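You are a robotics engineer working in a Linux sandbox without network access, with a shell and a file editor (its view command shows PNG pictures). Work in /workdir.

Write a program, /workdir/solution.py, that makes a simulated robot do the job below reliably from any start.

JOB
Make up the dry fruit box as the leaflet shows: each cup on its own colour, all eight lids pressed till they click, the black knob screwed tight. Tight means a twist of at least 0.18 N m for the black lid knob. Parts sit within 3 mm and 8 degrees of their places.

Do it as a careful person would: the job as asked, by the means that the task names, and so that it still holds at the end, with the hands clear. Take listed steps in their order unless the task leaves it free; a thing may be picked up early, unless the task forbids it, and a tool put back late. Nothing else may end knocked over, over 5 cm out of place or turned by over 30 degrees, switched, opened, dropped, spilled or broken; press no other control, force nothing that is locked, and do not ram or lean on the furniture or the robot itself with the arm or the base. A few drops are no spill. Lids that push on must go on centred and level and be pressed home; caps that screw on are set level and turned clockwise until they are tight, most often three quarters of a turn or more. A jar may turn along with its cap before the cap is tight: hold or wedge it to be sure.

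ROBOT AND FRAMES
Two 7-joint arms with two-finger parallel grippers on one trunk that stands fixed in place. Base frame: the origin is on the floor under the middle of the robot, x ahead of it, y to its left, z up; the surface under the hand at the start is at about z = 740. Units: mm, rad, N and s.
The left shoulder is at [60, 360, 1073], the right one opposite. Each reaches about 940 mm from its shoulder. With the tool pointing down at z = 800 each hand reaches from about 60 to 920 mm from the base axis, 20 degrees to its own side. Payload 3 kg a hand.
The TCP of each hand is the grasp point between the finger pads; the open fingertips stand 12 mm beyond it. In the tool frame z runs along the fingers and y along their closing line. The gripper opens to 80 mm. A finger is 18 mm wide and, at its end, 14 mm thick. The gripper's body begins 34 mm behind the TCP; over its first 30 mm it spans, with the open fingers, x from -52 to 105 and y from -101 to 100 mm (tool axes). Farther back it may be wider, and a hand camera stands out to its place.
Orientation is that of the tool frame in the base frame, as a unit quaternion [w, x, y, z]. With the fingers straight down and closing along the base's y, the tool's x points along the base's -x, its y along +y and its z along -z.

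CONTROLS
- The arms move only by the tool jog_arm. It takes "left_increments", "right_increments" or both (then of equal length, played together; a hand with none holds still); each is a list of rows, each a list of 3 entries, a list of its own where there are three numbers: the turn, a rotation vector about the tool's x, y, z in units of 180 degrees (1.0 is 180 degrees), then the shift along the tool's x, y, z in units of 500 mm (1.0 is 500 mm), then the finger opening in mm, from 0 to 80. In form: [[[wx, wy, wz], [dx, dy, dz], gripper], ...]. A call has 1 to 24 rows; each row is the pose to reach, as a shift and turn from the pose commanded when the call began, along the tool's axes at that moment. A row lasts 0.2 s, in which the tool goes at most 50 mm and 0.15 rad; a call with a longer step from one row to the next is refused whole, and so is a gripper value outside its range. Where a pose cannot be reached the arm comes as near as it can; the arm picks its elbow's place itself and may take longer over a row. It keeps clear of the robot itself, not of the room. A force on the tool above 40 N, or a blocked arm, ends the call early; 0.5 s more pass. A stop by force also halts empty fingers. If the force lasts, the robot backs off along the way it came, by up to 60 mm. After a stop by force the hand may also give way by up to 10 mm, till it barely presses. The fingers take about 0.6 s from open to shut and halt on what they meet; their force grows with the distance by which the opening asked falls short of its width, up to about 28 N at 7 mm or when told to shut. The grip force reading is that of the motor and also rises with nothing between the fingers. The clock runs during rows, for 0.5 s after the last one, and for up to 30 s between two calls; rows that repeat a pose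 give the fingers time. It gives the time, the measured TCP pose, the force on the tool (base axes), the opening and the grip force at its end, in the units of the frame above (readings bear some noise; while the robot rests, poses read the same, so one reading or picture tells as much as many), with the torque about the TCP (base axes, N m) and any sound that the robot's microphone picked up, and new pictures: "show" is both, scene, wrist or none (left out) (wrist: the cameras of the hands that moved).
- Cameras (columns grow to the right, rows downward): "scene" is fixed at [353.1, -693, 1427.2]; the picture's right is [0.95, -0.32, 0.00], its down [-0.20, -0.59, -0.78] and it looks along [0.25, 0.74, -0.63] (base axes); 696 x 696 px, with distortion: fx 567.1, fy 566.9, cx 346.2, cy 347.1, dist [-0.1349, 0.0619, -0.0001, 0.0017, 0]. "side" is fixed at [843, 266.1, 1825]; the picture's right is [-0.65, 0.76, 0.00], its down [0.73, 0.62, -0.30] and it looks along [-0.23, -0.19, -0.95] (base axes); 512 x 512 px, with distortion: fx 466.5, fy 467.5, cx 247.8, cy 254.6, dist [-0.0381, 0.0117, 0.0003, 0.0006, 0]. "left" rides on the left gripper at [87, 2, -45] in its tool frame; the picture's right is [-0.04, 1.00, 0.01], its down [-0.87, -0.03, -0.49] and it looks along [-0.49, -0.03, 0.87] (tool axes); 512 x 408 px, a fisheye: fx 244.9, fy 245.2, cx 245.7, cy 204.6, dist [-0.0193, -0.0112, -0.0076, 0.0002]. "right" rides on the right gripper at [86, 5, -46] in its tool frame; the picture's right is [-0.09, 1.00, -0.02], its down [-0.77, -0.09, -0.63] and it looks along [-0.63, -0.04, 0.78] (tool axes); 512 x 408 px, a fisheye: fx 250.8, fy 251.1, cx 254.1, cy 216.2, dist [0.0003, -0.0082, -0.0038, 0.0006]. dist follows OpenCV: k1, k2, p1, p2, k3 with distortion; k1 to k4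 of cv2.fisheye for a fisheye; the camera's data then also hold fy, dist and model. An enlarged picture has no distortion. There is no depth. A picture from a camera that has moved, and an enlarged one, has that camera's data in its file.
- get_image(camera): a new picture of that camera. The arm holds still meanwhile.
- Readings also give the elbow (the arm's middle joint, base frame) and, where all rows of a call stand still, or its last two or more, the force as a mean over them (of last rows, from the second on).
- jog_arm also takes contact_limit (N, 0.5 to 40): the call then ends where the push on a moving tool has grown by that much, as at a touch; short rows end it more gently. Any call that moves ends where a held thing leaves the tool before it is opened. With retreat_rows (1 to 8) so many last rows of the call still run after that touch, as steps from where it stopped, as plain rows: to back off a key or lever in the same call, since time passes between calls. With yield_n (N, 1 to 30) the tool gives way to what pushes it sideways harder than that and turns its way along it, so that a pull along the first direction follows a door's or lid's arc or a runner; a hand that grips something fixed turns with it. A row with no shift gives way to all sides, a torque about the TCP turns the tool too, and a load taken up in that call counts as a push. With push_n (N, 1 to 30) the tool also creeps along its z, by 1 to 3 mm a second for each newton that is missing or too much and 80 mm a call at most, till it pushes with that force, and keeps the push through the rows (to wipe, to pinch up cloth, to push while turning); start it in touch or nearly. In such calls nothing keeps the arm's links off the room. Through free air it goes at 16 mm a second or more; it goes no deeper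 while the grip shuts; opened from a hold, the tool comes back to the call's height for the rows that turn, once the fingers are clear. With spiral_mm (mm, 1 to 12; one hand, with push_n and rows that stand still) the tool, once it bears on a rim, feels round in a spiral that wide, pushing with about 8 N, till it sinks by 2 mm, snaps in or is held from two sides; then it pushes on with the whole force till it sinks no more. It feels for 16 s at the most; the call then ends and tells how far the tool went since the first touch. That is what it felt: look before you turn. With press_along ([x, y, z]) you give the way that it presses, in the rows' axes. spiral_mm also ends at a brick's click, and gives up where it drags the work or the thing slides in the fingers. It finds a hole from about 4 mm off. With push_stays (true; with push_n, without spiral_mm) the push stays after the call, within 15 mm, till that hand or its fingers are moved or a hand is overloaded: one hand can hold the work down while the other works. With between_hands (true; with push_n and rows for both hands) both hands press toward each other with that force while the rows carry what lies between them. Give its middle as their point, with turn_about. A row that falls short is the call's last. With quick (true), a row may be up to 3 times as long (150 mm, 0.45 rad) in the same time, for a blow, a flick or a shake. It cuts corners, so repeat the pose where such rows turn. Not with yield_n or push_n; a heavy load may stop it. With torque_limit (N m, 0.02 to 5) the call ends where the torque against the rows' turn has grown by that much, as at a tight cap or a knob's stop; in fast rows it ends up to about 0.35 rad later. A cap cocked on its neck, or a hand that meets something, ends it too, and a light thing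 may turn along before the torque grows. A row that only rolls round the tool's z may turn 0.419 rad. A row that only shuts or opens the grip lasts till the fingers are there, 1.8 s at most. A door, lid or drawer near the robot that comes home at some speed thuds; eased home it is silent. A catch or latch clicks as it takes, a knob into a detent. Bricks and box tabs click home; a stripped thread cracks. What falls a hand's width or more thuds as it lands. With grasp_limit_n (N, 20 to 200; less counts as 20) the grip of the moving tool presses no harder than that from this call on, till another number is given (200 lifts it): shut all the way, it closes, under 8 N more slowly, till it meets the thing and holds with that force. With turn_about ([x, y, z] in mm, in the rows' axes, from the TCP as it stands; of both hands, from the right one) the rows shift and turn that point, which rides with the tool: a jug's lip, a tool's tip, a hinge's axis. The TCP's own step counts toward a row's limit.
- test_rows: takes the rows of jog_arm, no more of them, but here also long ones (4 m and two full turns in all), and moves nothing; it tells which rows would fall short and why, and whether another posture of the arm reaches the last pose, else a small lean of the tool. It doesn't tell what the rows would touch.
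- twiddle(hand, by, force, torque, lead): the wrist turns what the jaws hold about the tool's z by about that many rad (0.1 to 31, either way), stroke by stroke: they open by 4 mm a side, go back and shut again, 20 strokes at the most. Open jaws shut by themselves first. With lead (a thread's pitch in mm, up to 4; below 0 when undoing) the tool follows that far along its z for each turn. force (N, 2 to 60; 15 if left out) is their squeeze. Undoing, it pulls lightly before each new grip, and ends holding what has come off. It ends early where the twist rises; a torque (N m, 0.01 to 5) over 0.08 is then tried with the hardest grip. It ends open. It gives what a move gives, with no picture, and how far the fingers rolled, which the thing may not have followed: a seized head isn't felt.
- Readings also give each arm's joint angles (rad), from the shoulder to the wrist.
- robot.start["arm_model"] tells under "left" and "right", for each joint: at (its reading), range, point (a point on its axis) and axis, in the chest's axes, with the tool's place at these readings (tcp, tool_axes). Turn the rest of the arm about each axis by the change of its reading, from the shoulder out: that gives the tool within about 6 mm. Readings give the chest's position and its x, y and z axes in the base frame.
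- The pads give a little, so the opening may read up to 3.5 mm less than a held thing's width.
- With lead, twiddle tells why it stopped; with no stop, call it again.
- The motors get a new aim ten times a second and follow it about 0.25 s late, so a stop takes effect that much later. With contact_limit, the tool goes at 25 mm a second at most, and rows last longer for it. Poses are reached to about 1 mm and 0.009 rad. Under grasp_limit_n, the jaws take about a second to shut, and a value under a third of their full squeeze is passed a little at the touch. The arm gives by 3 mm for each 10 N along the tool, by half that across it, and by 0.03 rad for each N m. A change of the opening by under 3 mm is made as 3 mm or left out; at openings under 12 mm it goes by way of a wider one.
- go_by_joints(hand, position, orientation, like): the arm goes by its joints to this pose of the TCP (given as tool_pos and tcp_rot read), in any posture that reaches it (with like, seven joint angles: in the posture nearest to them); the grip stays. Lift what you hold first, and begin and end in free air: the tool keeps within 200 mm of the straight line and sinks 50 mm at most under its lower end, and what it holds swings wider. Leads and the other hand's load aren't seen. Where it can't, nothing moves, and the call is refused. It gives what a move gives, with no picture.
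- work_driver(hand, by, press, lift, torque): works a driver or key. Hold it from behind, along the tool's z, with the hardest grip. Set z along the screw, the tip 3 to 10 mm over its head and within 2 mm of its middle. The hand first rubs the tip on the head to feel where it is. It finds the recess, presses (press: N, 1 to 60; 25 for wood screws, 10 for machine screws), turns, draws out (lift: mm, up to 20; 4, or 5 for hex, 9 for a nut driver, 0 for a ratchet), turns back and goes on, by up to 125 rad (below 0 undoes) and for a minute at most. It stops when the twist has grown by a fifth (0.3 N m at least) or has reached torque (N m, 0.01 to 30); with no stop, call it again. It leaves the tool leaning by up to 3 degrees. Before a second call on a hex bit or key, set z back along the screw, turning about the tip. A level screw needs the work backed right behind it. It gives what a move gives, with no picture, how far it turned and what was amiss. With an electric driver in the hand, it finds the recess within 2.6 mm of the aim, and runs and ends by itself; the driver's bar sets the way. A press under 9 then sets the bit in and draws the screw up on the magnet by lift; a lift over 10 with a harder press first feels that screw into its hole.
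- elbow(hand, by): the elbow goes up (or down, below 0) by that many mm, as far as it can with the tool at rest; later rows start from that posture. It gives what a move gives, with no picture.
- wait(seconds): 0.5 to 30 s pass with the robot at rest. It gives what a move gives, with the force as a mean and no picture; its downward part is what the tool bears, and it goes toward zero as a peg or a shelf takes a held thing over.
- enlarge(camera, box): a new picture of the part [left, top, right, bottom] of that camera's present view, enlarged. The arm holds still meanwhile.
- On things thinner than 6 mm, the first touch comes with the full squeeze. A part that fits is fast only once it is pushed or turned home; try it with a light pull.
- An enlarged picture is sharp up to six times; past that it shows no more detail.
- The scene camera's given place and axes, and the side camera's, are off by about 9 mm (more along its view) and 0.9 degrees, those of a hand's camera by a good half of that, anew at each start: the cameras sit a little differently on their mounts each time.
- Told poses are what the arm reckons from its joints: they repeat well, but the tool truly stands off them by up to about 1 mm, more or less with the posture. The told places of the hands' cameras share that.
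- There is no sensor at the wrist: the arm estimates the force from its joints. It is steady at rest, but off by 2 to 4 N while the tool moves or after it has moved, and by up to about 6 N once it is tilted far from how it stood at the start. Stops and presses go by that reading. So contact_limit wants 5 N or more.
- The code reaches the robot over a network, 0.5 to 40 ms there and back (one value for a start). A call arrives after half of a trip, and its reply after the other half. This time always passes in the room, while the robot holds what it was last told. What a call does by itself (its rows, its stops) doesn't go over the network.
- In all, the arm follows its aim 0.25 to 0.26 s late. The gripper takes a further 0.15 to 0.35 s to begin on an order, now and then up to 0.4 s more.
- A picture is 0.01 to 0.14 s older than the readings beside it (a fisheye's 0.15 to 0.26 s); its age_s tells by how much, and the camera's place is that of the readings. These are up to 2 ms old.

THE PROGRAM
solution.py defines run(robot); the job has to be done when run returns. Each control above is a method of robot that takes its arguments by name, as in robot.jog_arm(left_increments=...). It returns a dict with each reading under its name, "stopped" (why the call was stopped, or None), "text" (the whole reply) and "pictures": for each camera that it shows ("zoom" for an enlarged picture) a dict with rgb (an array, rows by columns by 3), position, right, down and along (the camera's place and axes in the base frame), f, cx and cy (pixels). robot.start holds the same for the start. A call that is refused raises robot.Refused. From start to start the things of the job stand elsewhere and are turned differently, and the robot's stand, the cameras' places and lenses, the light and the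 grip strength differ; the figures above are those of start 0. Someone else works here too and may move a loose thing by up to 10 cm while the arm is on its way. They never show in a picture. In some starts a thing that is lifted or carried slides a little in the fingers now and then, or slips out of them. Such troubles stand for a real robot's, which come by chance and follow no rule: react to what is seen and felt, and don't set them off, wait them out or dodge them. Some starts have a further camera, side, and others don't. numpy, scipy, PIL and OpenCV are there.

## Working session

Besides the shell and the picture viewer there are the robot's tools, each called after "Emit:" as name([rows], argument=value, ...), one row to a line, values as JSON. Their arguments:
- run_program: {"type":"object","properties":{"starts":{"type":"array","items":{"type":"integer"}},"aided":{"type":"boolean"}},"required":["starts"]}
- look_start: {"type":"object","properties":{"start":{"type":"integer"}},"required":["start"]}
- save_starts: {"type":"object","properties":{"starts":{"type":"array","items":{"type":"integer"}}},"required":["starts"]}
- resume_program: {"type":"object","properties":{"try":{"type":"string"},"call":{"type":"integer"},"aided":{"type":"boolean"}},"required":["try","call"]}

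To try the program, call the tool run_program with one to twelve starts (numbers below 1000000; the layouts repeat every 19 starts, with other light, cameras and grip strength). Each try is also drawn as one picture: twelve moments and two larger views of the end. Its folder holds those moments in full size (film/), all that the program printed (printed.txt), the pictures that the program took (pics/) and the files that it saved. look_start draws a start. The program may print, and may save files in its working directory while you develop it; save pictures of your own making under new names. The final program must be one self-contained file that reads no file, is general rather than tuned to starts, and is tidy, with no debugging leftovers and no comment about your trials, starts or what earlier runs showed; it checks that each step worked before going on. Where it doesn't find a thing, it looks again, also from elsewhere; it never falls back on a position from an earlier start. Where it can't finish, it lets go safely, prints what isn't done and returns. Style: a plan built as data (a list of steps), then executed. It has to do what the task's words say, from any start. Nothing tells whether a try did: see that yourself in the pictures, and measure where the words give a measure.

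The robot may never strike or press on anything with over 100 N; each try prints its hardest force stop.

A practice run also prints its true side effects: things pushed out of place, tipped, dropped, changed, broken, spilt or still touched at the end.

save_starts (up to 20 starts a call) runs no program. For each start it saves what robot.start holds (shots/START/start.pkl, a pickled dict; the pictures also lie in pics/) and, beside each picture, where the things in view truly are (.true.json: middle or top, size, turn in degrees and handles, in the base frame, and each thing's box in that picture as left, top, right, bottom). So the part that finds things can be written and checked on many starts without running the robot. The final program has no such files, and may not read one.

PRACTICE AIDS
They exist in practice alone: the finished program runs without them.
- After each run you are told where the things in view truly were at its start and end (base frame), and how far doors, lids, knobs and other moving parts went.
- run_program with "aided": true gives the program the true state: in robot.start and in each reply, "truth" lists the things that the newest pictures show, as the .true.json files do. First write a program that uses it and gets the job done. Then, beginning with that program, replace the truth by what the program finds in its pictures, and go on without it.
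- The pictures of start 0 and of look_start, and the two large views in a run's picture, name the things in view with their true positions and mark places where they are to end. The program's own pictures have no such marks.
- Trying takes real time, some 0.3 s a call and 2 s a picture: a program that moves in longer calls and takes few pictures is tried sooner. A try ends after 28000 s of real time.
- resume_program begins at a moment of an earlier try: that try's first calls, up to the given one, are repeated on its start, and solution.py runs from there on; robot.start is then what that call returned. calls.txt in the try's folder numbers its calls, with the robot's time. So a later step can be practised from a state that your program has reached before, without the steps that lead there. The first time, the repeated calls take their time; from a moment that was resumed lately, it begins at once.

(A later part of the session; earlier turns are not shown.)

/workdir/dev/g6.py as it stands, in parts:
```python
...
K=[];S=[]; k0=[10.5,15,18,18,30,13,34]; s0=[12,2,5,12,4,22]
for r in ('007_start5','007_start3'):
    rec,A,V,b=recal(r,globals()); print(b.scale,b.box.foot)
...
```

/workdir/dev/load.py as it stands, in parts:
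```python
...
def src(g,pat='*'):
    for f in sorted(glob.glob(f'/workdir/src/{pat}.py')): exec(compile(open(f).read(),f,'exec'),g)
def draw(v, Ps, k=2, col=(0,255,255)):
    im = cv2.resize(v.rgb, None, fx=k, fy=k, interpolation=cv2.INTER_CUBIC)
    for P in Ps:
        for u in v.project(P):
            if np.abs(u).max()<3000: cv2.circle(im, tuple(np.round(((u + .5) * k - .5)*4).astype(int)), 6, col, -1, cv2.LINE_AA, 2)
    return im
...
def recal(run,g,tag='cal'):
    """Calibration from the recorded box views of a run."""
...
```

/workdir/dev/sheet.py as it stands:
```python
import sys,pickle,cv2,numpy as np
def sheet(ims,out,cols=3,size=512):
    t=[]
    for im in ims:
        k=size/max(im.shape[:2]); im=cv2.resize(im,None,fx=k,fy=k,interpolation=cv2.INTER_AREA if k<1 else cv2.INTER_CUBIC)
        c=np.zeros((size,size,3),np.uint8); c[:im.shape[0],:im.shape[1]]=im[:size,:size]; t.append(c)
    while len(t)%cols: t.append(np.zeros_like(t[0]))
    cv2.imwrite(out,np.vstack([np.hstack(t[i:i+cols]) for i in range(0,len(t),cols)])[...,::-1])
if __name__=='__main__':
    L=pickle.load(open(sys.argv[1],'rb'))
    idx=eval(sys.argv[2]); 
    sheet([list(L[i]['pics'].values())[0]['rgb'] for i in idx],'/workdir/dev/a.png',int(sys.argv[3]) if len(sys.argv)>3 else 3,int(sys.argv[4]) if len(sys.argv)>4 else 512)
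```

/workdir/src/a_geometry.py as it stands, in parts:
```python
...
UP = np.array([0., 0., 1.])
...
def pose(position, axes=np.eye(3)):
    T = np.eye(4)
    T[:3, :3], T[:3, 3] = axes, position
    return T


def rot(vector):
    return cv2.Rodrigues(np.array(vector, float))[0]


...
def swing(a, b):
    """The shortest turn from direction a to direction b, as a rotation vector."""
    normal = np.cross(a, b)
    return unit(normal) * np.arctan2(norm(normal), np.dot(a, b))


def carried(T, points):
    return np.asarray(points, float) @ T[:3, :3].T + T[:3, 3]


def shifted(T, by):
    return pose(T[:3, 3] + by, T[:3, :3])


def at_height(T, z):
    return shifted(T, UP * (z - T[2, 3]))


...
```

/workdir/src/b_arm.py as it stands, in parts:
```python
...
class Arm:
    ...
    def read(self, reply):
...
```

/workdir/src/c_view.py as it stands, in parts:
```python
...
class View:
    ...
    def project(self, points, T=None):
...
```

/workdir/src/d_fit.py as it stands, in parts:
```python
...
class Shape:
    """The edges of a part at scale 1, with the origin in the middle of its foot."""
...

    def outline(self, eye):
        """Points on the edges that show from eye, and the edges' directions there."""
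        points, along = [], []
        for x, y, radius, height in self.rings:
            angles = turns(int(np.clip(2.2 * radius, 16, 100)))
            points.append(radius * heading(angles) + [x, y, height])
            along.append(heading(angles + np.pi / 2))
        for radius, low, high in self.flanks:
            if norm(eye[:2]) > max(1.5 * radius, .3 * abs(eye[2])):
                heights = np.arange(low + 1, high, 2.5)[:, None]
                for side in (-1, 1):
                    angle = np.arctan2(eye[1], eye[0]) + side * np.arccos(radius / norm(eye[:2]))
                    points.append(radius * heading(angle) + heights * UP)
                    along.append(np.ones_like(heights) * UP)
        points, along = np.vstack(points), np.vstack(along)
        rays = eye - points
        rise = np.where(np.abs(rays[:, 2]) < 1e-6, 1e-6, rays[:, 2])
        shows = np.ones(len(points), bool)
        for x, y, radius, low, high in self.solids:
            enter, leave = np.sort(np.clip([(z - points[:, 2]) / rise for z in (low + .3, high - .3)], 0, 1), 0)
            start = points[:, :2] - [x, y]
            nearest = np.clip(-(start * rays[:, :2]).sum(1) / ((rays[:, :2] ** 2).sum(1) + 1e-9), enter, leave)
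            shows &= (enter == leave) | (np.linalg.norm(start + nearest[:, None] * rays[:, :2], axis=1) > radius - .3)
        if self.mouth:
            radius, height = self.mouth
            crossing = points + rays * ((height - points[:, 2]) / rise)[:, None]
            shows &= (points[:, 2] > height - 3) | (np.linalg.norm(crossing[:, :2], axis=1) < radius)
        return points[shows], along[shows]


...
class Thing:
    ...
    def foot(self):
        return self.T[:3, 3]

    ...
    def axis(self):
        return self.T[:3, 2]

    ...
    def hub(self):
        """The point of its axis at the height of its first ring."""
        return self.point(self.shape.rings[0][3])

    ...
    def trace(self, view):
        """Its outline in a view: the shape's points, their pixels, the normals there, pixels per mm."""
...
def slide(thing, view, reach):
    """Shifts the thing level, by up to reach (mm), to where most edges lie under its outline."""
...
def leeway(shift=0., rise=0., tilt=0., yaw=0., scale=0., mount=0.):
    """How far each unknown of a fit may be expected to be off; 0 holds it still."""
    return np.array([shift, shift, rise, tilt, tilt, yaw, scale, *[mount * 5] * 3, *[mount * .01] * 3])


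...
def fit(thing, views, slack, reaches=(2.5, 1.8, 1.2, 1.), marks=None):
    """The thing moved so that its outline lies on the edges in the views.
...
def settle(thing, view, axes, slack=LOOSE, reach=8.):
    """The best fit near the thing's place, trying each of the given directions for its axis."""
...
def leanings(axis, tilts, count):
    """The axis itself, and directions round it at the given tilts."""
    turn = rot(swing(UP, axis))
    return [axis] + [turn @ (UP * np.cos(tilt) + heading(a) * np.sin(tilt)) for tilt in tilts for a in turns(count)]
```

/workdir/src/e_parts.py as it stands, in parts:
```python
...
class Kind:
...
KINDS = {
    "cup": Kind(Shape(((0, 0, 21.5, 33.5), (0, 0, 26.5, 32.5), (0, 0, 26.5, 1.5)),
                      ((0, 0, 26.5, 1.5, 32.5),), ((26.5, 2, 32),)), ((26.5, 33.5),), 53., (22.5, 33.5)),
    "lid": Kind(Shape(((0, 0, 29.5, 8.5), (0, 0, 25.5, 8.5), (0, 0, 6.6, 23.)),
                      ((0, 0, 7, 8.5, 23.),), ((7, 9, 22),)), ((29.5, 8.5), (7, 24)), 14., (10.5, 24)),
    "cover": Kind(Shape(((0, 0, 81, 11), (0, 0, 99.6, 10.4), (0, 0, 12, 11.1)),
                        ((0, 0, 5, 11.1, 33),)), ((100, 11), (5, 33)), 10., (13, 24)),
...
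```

View /workdir/dev/a.png

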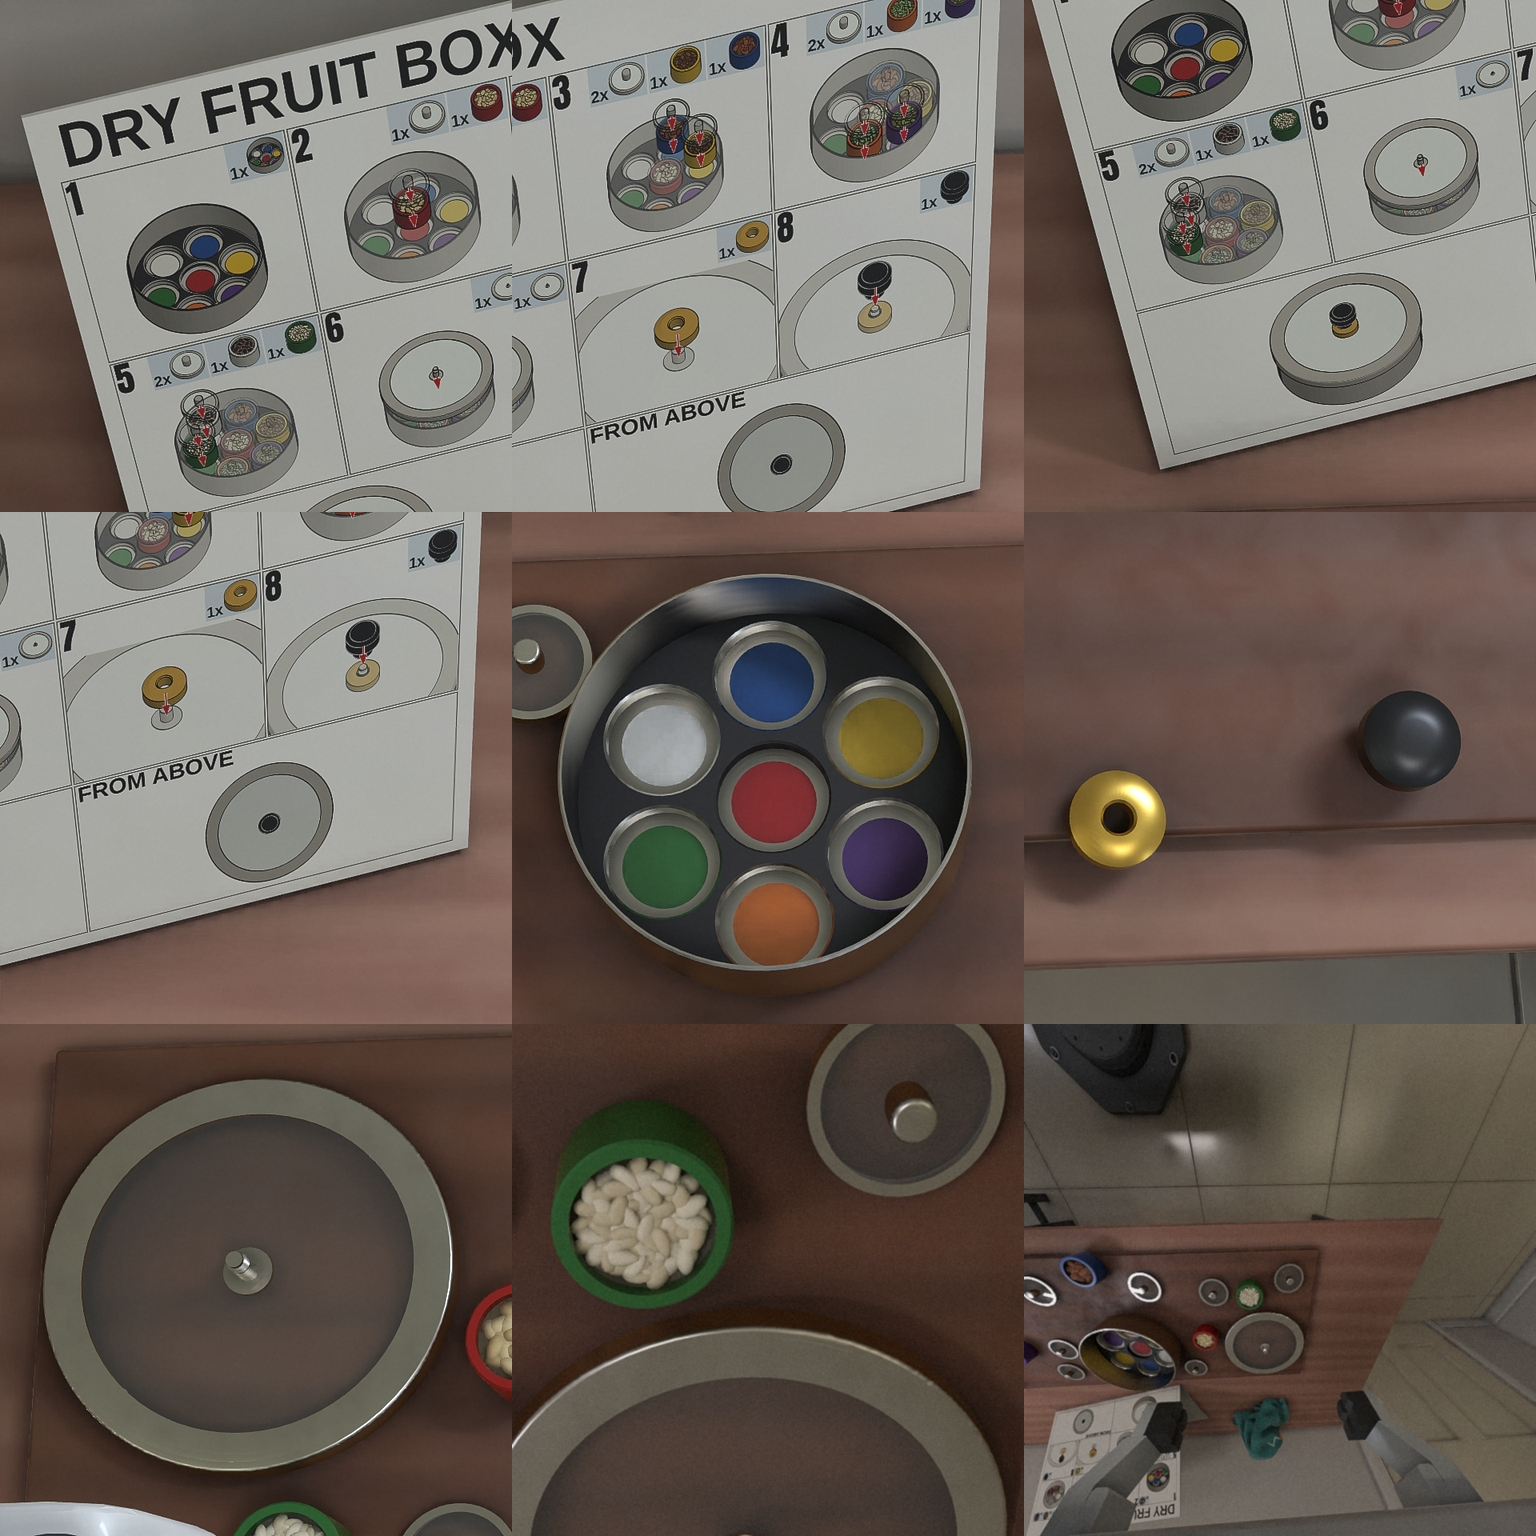

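```bash
cd /workdir && python3 - <<'EOF'
import re
def sub(f,a,b):
    s=open(f).read(); assert a in s,(f,a); open(f,'w').write(s.replace(a,b,1))
sub('src/d_fit.py','''is seen

    def outline''','''is seen
    smooth: bool = False    # only its silhouette shows

    def outline''')
sub('src/d_fit.py','''            enter, leave = np.sort(np.clip([(z - points[:, 2]) / rise for z in (low + .3, high - .3)], 0, 1), 0)
''','''            shares = [(z - points[:, 2]) / rise for z in (low + .3, high - .3)]
            enter, leave = np.sort(np.clip(shares, -1 if self.smooth else 0, 1), 0)
''')
s=open('src/e_parts.py').read()
i=s.index('    "cover": Kind'); j=s.index('}\n',i)
s=s[:i]+'''    "cover": Kind(Shape(((0, 0, 81, 11), (0, 0, 99.6, 10.4), (0, 0, 12, 13)),
                        ((0, 0, 5, 13, 33),), ((5, 14, 25),)), ((100, 11), (5, 33)), 10., (14.5, 28)),
    "collar": Kind(Shape(((0, 0, 17, 9), (0, 0, 6.45, 12), (0, 0, 17, 0)),
                         ((0, 0, 17, 0, 9),), ((17, 1, 8),)), ((17, 12),), 34., (1.5, 9)),
    "knob": Kind(Shape(((0, 0, 17, 27.8), (0, 0, 17, 15.7), (0, 0, 10.2, 0), (0, 0, 12.5, 32)),
                       ((0, 0, 17, 15.7, 27.8), (0, 0, 10.2, 0, 16.5), (0, 0, 12.5, 27, 32), (0, 0, 15, 27, 30)),
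                       ((17, 15.7, 27.8), (10.2, 0, 13)), smooth=True), ((17, 32),), 34., (14, 29)),
'''+s[j:]
open('src/e_parts.py','w').write(s)
EOF
cat > dev/g7.py <<'EOF'
from load import *
src(globals(),'[a-f]_*')
import time
ims=[]
for run in ('007_start5','007_start3'):
    rec,A,V,b=recal(run,globals())
    print(run,b.box.foot,b.scale,len(V))
    C=[v for v in V if v.tag.startswith('CLOSE')]
    P=np.array(eval(C[0].tag[6:]))
    for v in [V[1]]+C[:4]:
        g=Thing('knob',KINDS['knob'].shape,np.eye(4),b.scale); g=replace(g,T=pose(P+UP*8-g.hub))
        t0=time.time()
        res=[settle(g,v,[UP],leeway(15,6,0),12),settle(g,v,[-UP+[1e-3,0,0]],leeway(15,6,0),12),settle(replace(g,T=at_height(g.T,b.board-12+17-27.8)),v,leanings(UP,(1.57,),18)[1:],leeway(15,6,.1,.3),14)]
        print([(t.foot.round(1).tolist(),t.axis.round(2).tolist(),round(t.match,2)) for t in res],round(time.time()-t0,2))
        t=max(res,key=lambda t:t.match)
        im=draw(v,[carried(t.T,t.trace(v)[0]*t.scale)])
        if v is V[1]:
            u=(v.project(t.hub)*2).astype(int); im=im[max(u[1]-70,0):u[1]+70,max(u[0]-70,0):u[0]+70]
        ims.append(im)
sheet(ims,'a.png',5,300)
EOF
cd dev && python3 g7.py
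```

```text
007_start5 [751.56 143.24 764.05] 0.950416683079256 24
[([572.1, -184.3, 756.9], [0.0, 0.0, 1.0], 1.0), ([575.2, -184.9, 806.0], [0.0, 0.0, -1.0], 1.0), ([583.2, -185.2, 763.3], [-0.99, 0.13, 0.0], 0.69)] 0.06
[([574.1, -188.1, 758.6], [0.0, 0.0, 1.0], 1.0), ([574.1, -188.3, 811.4], [0.0, 0.0, -1.0], 0.4), ([595.3, -180.6, 768.9], [-0.9, -0.42, -0.06], 0.52)] 0.11
[([574.5, -189.3, 759.5], [0.0, 0.0, 1.0], 0.97), ([588.7, -191.0, 808.9], [0.0, 0.0, -1.0], 0.33), ([607.5, -180.4, 768.0], [-0.81, -0.55, -0.22], 0.37)] 0.1
[([575.8, -186.1, 759.4], [0.0, 0.0, 1.0], 0.97), ([576.7, -183.3, 812.1], [0.0, 0.0, -1.0], 0.17), ([579.8, -157.3, 772.3], [-0.06, -1.0, 0.05], 0.37)] 0.1
[([572.1, -188.4, 758.1], [0.0, 0.0, 1.0], 0.98), ([572.2, -188.8, 810.5], [0.0, 0.0, -1.0], 0.47), ([586.5, -218.6, 762.3], [-0.42, 0.88, 0.2], 0.58)] 0.11
007_start3 [568.84 118.79 747.63] 1.0414518890697688 12
[([728.0, -388.8, 738.7], [0.0, 0.0, 1.0], 0.53), ([724.8, -386.4, 799.2], [0.0, 0.0, -1.0], 0.62), ([751.0, -389.3, 751.4], [-1.0, 0.02, 0.0], 0.59)] 0.06
[([726.3, -397.6, 738.9], [0.0, 0.0, 1.0], 0.34), ([718.1, -391.6, 795.7], [0.0, 0.0, -1.0], 0.19), ([761.5, -389.5, 747.8], [-0.94, -0.33, -0.0], 0.57)] 0.11
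[([711.0, -398.3, 742.1], [0.0, 0.0, 1.0], 0.29), ([726.8, -386.7, 798.9], [0.0, 0.0, -1.0], 0.08), ([762.7, -390.4, 748.0], [-0.96, -0.28, 0.05], 0.86)] 0.09
[([710.3, -395.8, 744.7], [0.0, 0.0, 1.0], 0.13), ([729.1, -384.4, 802.2], [0.0, 0.0, -1.0], 0.15), ([726.3, -421.0, 759.9], [0.39, 0.85, -0.35], 0.62)] 0.1
[([719.3, -371.8, 743.4], [0.0, 0.0, 1.0], 0.38), ([716.2, -379.4, 798.3], [0.0, 0.0, -1.0], 0.25), ([749.8, -405.4, 750.2], [-0.81, 0.58, 0.08], 0.44)] 0.11
```

View /workdir/dev/a.png

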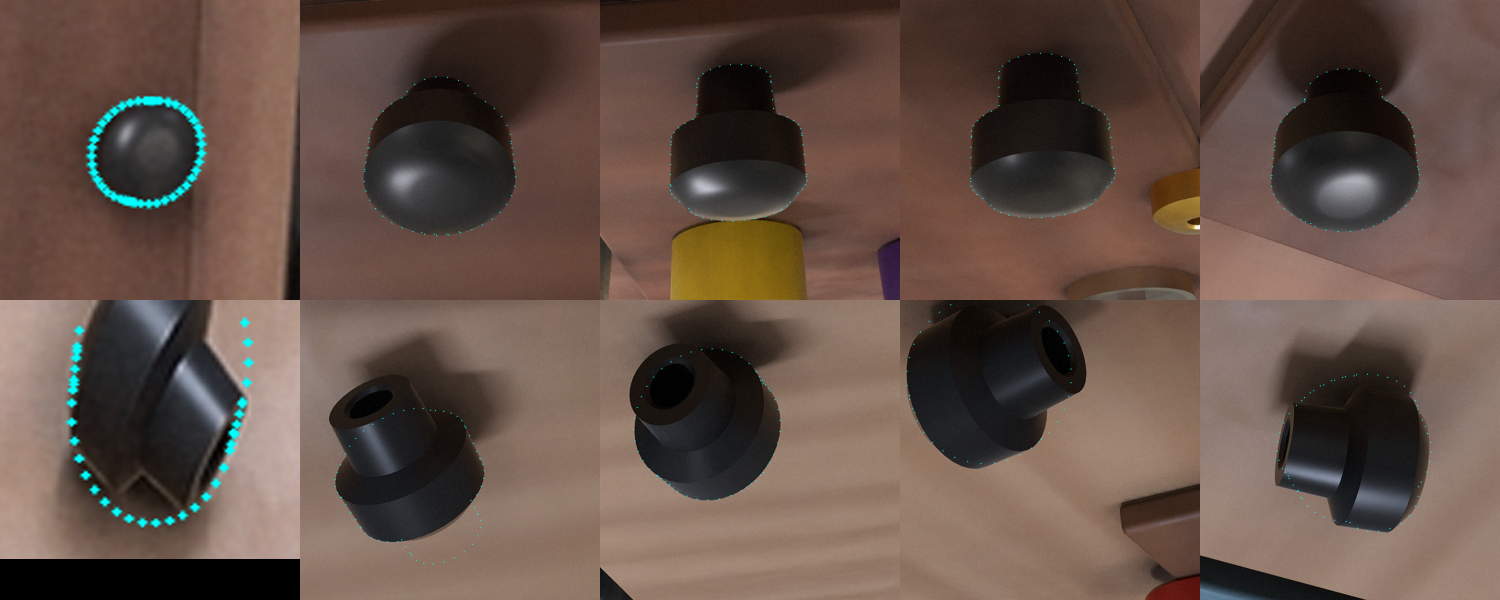

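```bash
cd /workdir && python3 - <<'EOF'
def sub(f,a,b):
    s=open(f).read(); assert a in s,(f,a); open(f,'w').write(s.replace(a,b,1))
sub('src/e_parts.py','((0, 0, 17, 27.8), (0, 0, 17, 15.7), (0, 0, 10.2, 0)','((0, 0, 17, 15.7), (0, 0, 17, 27.8), (0, 0, 10.2, 0)')
sub('dev/g7.py','''        res=[settle(g,v,[UP],leeway(15,6,0),12),settle(g,v,[-UP+[1e-3,0,0]],leeway(15,6,0),12),settle(replace(g,T=at_height(g.T,b.board-12+17-27.8)),v,leanings(UP,(1.57,),18)[1:],leeway(15,6,.1,.3),14)]''',
'''        g=replace(g,T=at_height(g.T,b.board-3)) if v is V[1] else t0_
        res=[settle(g,v,[UP],leeway(15,6,0),12),settle(g,v,[-UP+[1e-3,0,0]],leeway(15,6,0),12),settle(g,v,leanings(UP,(1.57,),18)[1:],leeway(15,10,.1,.3),12)]
        if v is V[1]: t0_=max(res,key=lambda t:t.match)''')
EOF
cd dev && python3 g7.py
```

```text
007_start5 [751.56 143.24 764.05] 0.950416683079256 24
[([572.3, -184.3, 757.3], [0.0, 0.0, 1.0], 1.0), ([569.4, -183.7, 790.9], [0.0, 0.0, -1.0], 1.0), ([552.3, -182.4, 766.6], [1.0, -0.02, -0.02], 0.61)] 0.06
[([574.1, -188.1, 758.6], [0.0, 0.0, 1.0], 1.0), ([579.0, -188.1, 787.4], [0.0, 0.0, -1.0], 0.4), ([564.8, -188.6, 769.0], [1.0, 0.04, -0.07], 0.57)] 0.13
[([574.5, -189.3, 759.5], [0.0, 0.0, 1.0], 0.97), ([576.4, -183.0, 787.5], [0.0, 0.0, -1.0], 0.21), ([596.6, -181.1, 773.1], [-0.91, -0.42, -0.08], 0.48)] 0.1
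[([575.8, -186.1, 759.4], [0.0, 0.0, 1.0], 0.97), ([576.2, -184.8, 790.3], [0.0, 0.0, -1.0], 0.39), ([577.5, -158.3, 771.2], [0.05, -0.98, 0.18], 0.44)] 0.12
[([572.1, -188.4, 758.1], [0.0, 0.0, 1.0], 0.98), ([573.6, -191.1, 788.5], [0.0, 0.0, -1.0], 0.31), ([564.7, -173.3, 775.9], [0.45, -0.89, -0.09], 0.64)] 0.12
007_start3 [568.84 118.79 747.63] 1.0414518890697688 12
[([728.5, -389.3, 740.4], [0.0, 0.0, 1.0], 0.53), ([724.5, -385.8, 776.8], [0.0, 0.0, -1.0], 0.42), ([721.1, -370.4, 757.0], [0.42, -0.91, 0.03], 0.6)] 0.07
[([717.9, -394.2, 744.2], [0.0, -0.0, 1.0], 0.33), ([723.9, -400.4, 769.3], [0.0, 0.0, -1.0], 0.31), ([714.6, -377.7, 764.1], [0.47, -0.88, -0.09], 0.57)] 0.12
[([735.0, -400.2, 741.1], [0.0, -0.0, 1.0], 0.21), ([735.0, -396.7, 774.5], [0.0, 0.0, -1.0], 0.33), ([743.0, -391.2, 755.7], [-0.98, -0.2, 0.03], 0.46)] 0.1
[([730.6, -389.0, 734.8], [0.0, -0.0, 1.0], 0.15), ([734.3, -403.1, 776.1], [0.0, 0.0, -1.0], 0.35), ([734.6, -389.1, 755.7], [-0.24, -0.96, 0.17], 0.59)] 0.11
[([723.0, -384.7, 742.1], [0.0, -0.0, 1.0], 0.3), ([728.4, -382.6, 777.0], [0.0, 0.0, -1.0], 0.37), ([718.2, -370.1, 756.3], [0.48, -0.87, 0.09], 0.54)] 0.12
```

```bash
cd /workdir && cat > dev/g7.py <<'EOF'
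from load import *
src(globals(),'[a-f]_*')
import time
ims=[]
for run in ('007_start3',):
    rec,A,V,b=recal(run,globals())
    print(run,b.box.foot,b.scale,len(V),b.board)
    C=[v for v in V if v.tag.startswith('CLOSE')]
    P=np.array(eval(C[0].tag[6:])); print(P)
    g=Thing('knob',KINDS['knob'].shape,np.eye(4),b.scale); g=replace(g,T=at_height(pose(P),b.board-8))
    for v in [V[1]]+C[:4]:
        t0=time.time(); res=[]
        for axis in leanings(UP,(1.57,),18)[1:]:
            T = pose(g.hub, rot(swing(g.axis, axis))) @ shifted(g.T, -g.hub)
            t=slide(replace(g,T=T),v,12)
            res.append(fit(t,[v],leeway(15,10,.2,.3),(5,4,3,2.5,2,1.5,1)))
        res.sort(key=lambda t:-t.match)
        print([(t.hub.round(1).tolist(),t.axis.round(2).tolist(),round(t.match,2)) for t in res[:3]],round(time.time()-t0,2))
        t=max(res,key=lambda t:t.match)
        im=draw(v,[carried(t.T,t.trace(v)[0]*t.scale)],k=2 if v is V[1] else 1)
        if v is V[1]:
            g=t;u=(v.project(t.hub)*2).astype(int); im=im[max(u[1]-100,0):u[1]+100,max(u[0]-100,0):u[0]+100]
        ims.append(im)
sheet(ims,'a.png',5,300)
EOF
cd dev && python3 g7.py
```

```text
007_start3 [568.84 118.79 747.63] 1.0414518890697688 12 744.5089035234712
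[ 725.3 -385.7  761.9]
[([728.8, -385.9, 755.5], [0.41, -0.91, 0.06], 0.61), ([734.1, -387.6, 751.1], [-0.98, 0.13, -0.16], 0.61), ([726.3, -388.2, 752.5], [0.81, -0.57, 0.14], 0.55)] 0.18
[([733.9, -399.0, 748.1], [0.94, 0.33, 0.0], 0.93), ([748.9, -399.6, 736.3], [-0.74, 0.57, 0.37], 0.59), ([722.3, -391.9, 762.8], [0.44, -0.89, -0.06], 0.55)] 0.29
[([734.8, -398.9, 749.3], [0.95, 0.32, 0.0], 0.98), ([734.9, -398.9, 749.2], [0.95, 0.32, 0.0], 0.96), ([747.1, -395.1, 748.8], [-0.96, -0.29, 0.05], 0.89)] 0.24
[([730.5, -404.6, 759.5], [-0.18, -0.98, -0.13], 0.61), ([737.9, -398.8, 750.6], [0.57, 0.77, -0.3], 0.59), ([742.8, -387.2, 747.0], [-0.46, -0.89, -0.04], 0.56)] 0.25
[([734.4, -398.6, 748.6], [0.95, 0.32, -0.01], 0.89), ([734.5, -398.7, 748.5], [0.95, 0.32, -0.01], 0.89), ([726.3, -384.6, 757.5], [0.47, -0.87, 0.13], 0.52)] 0.25
```

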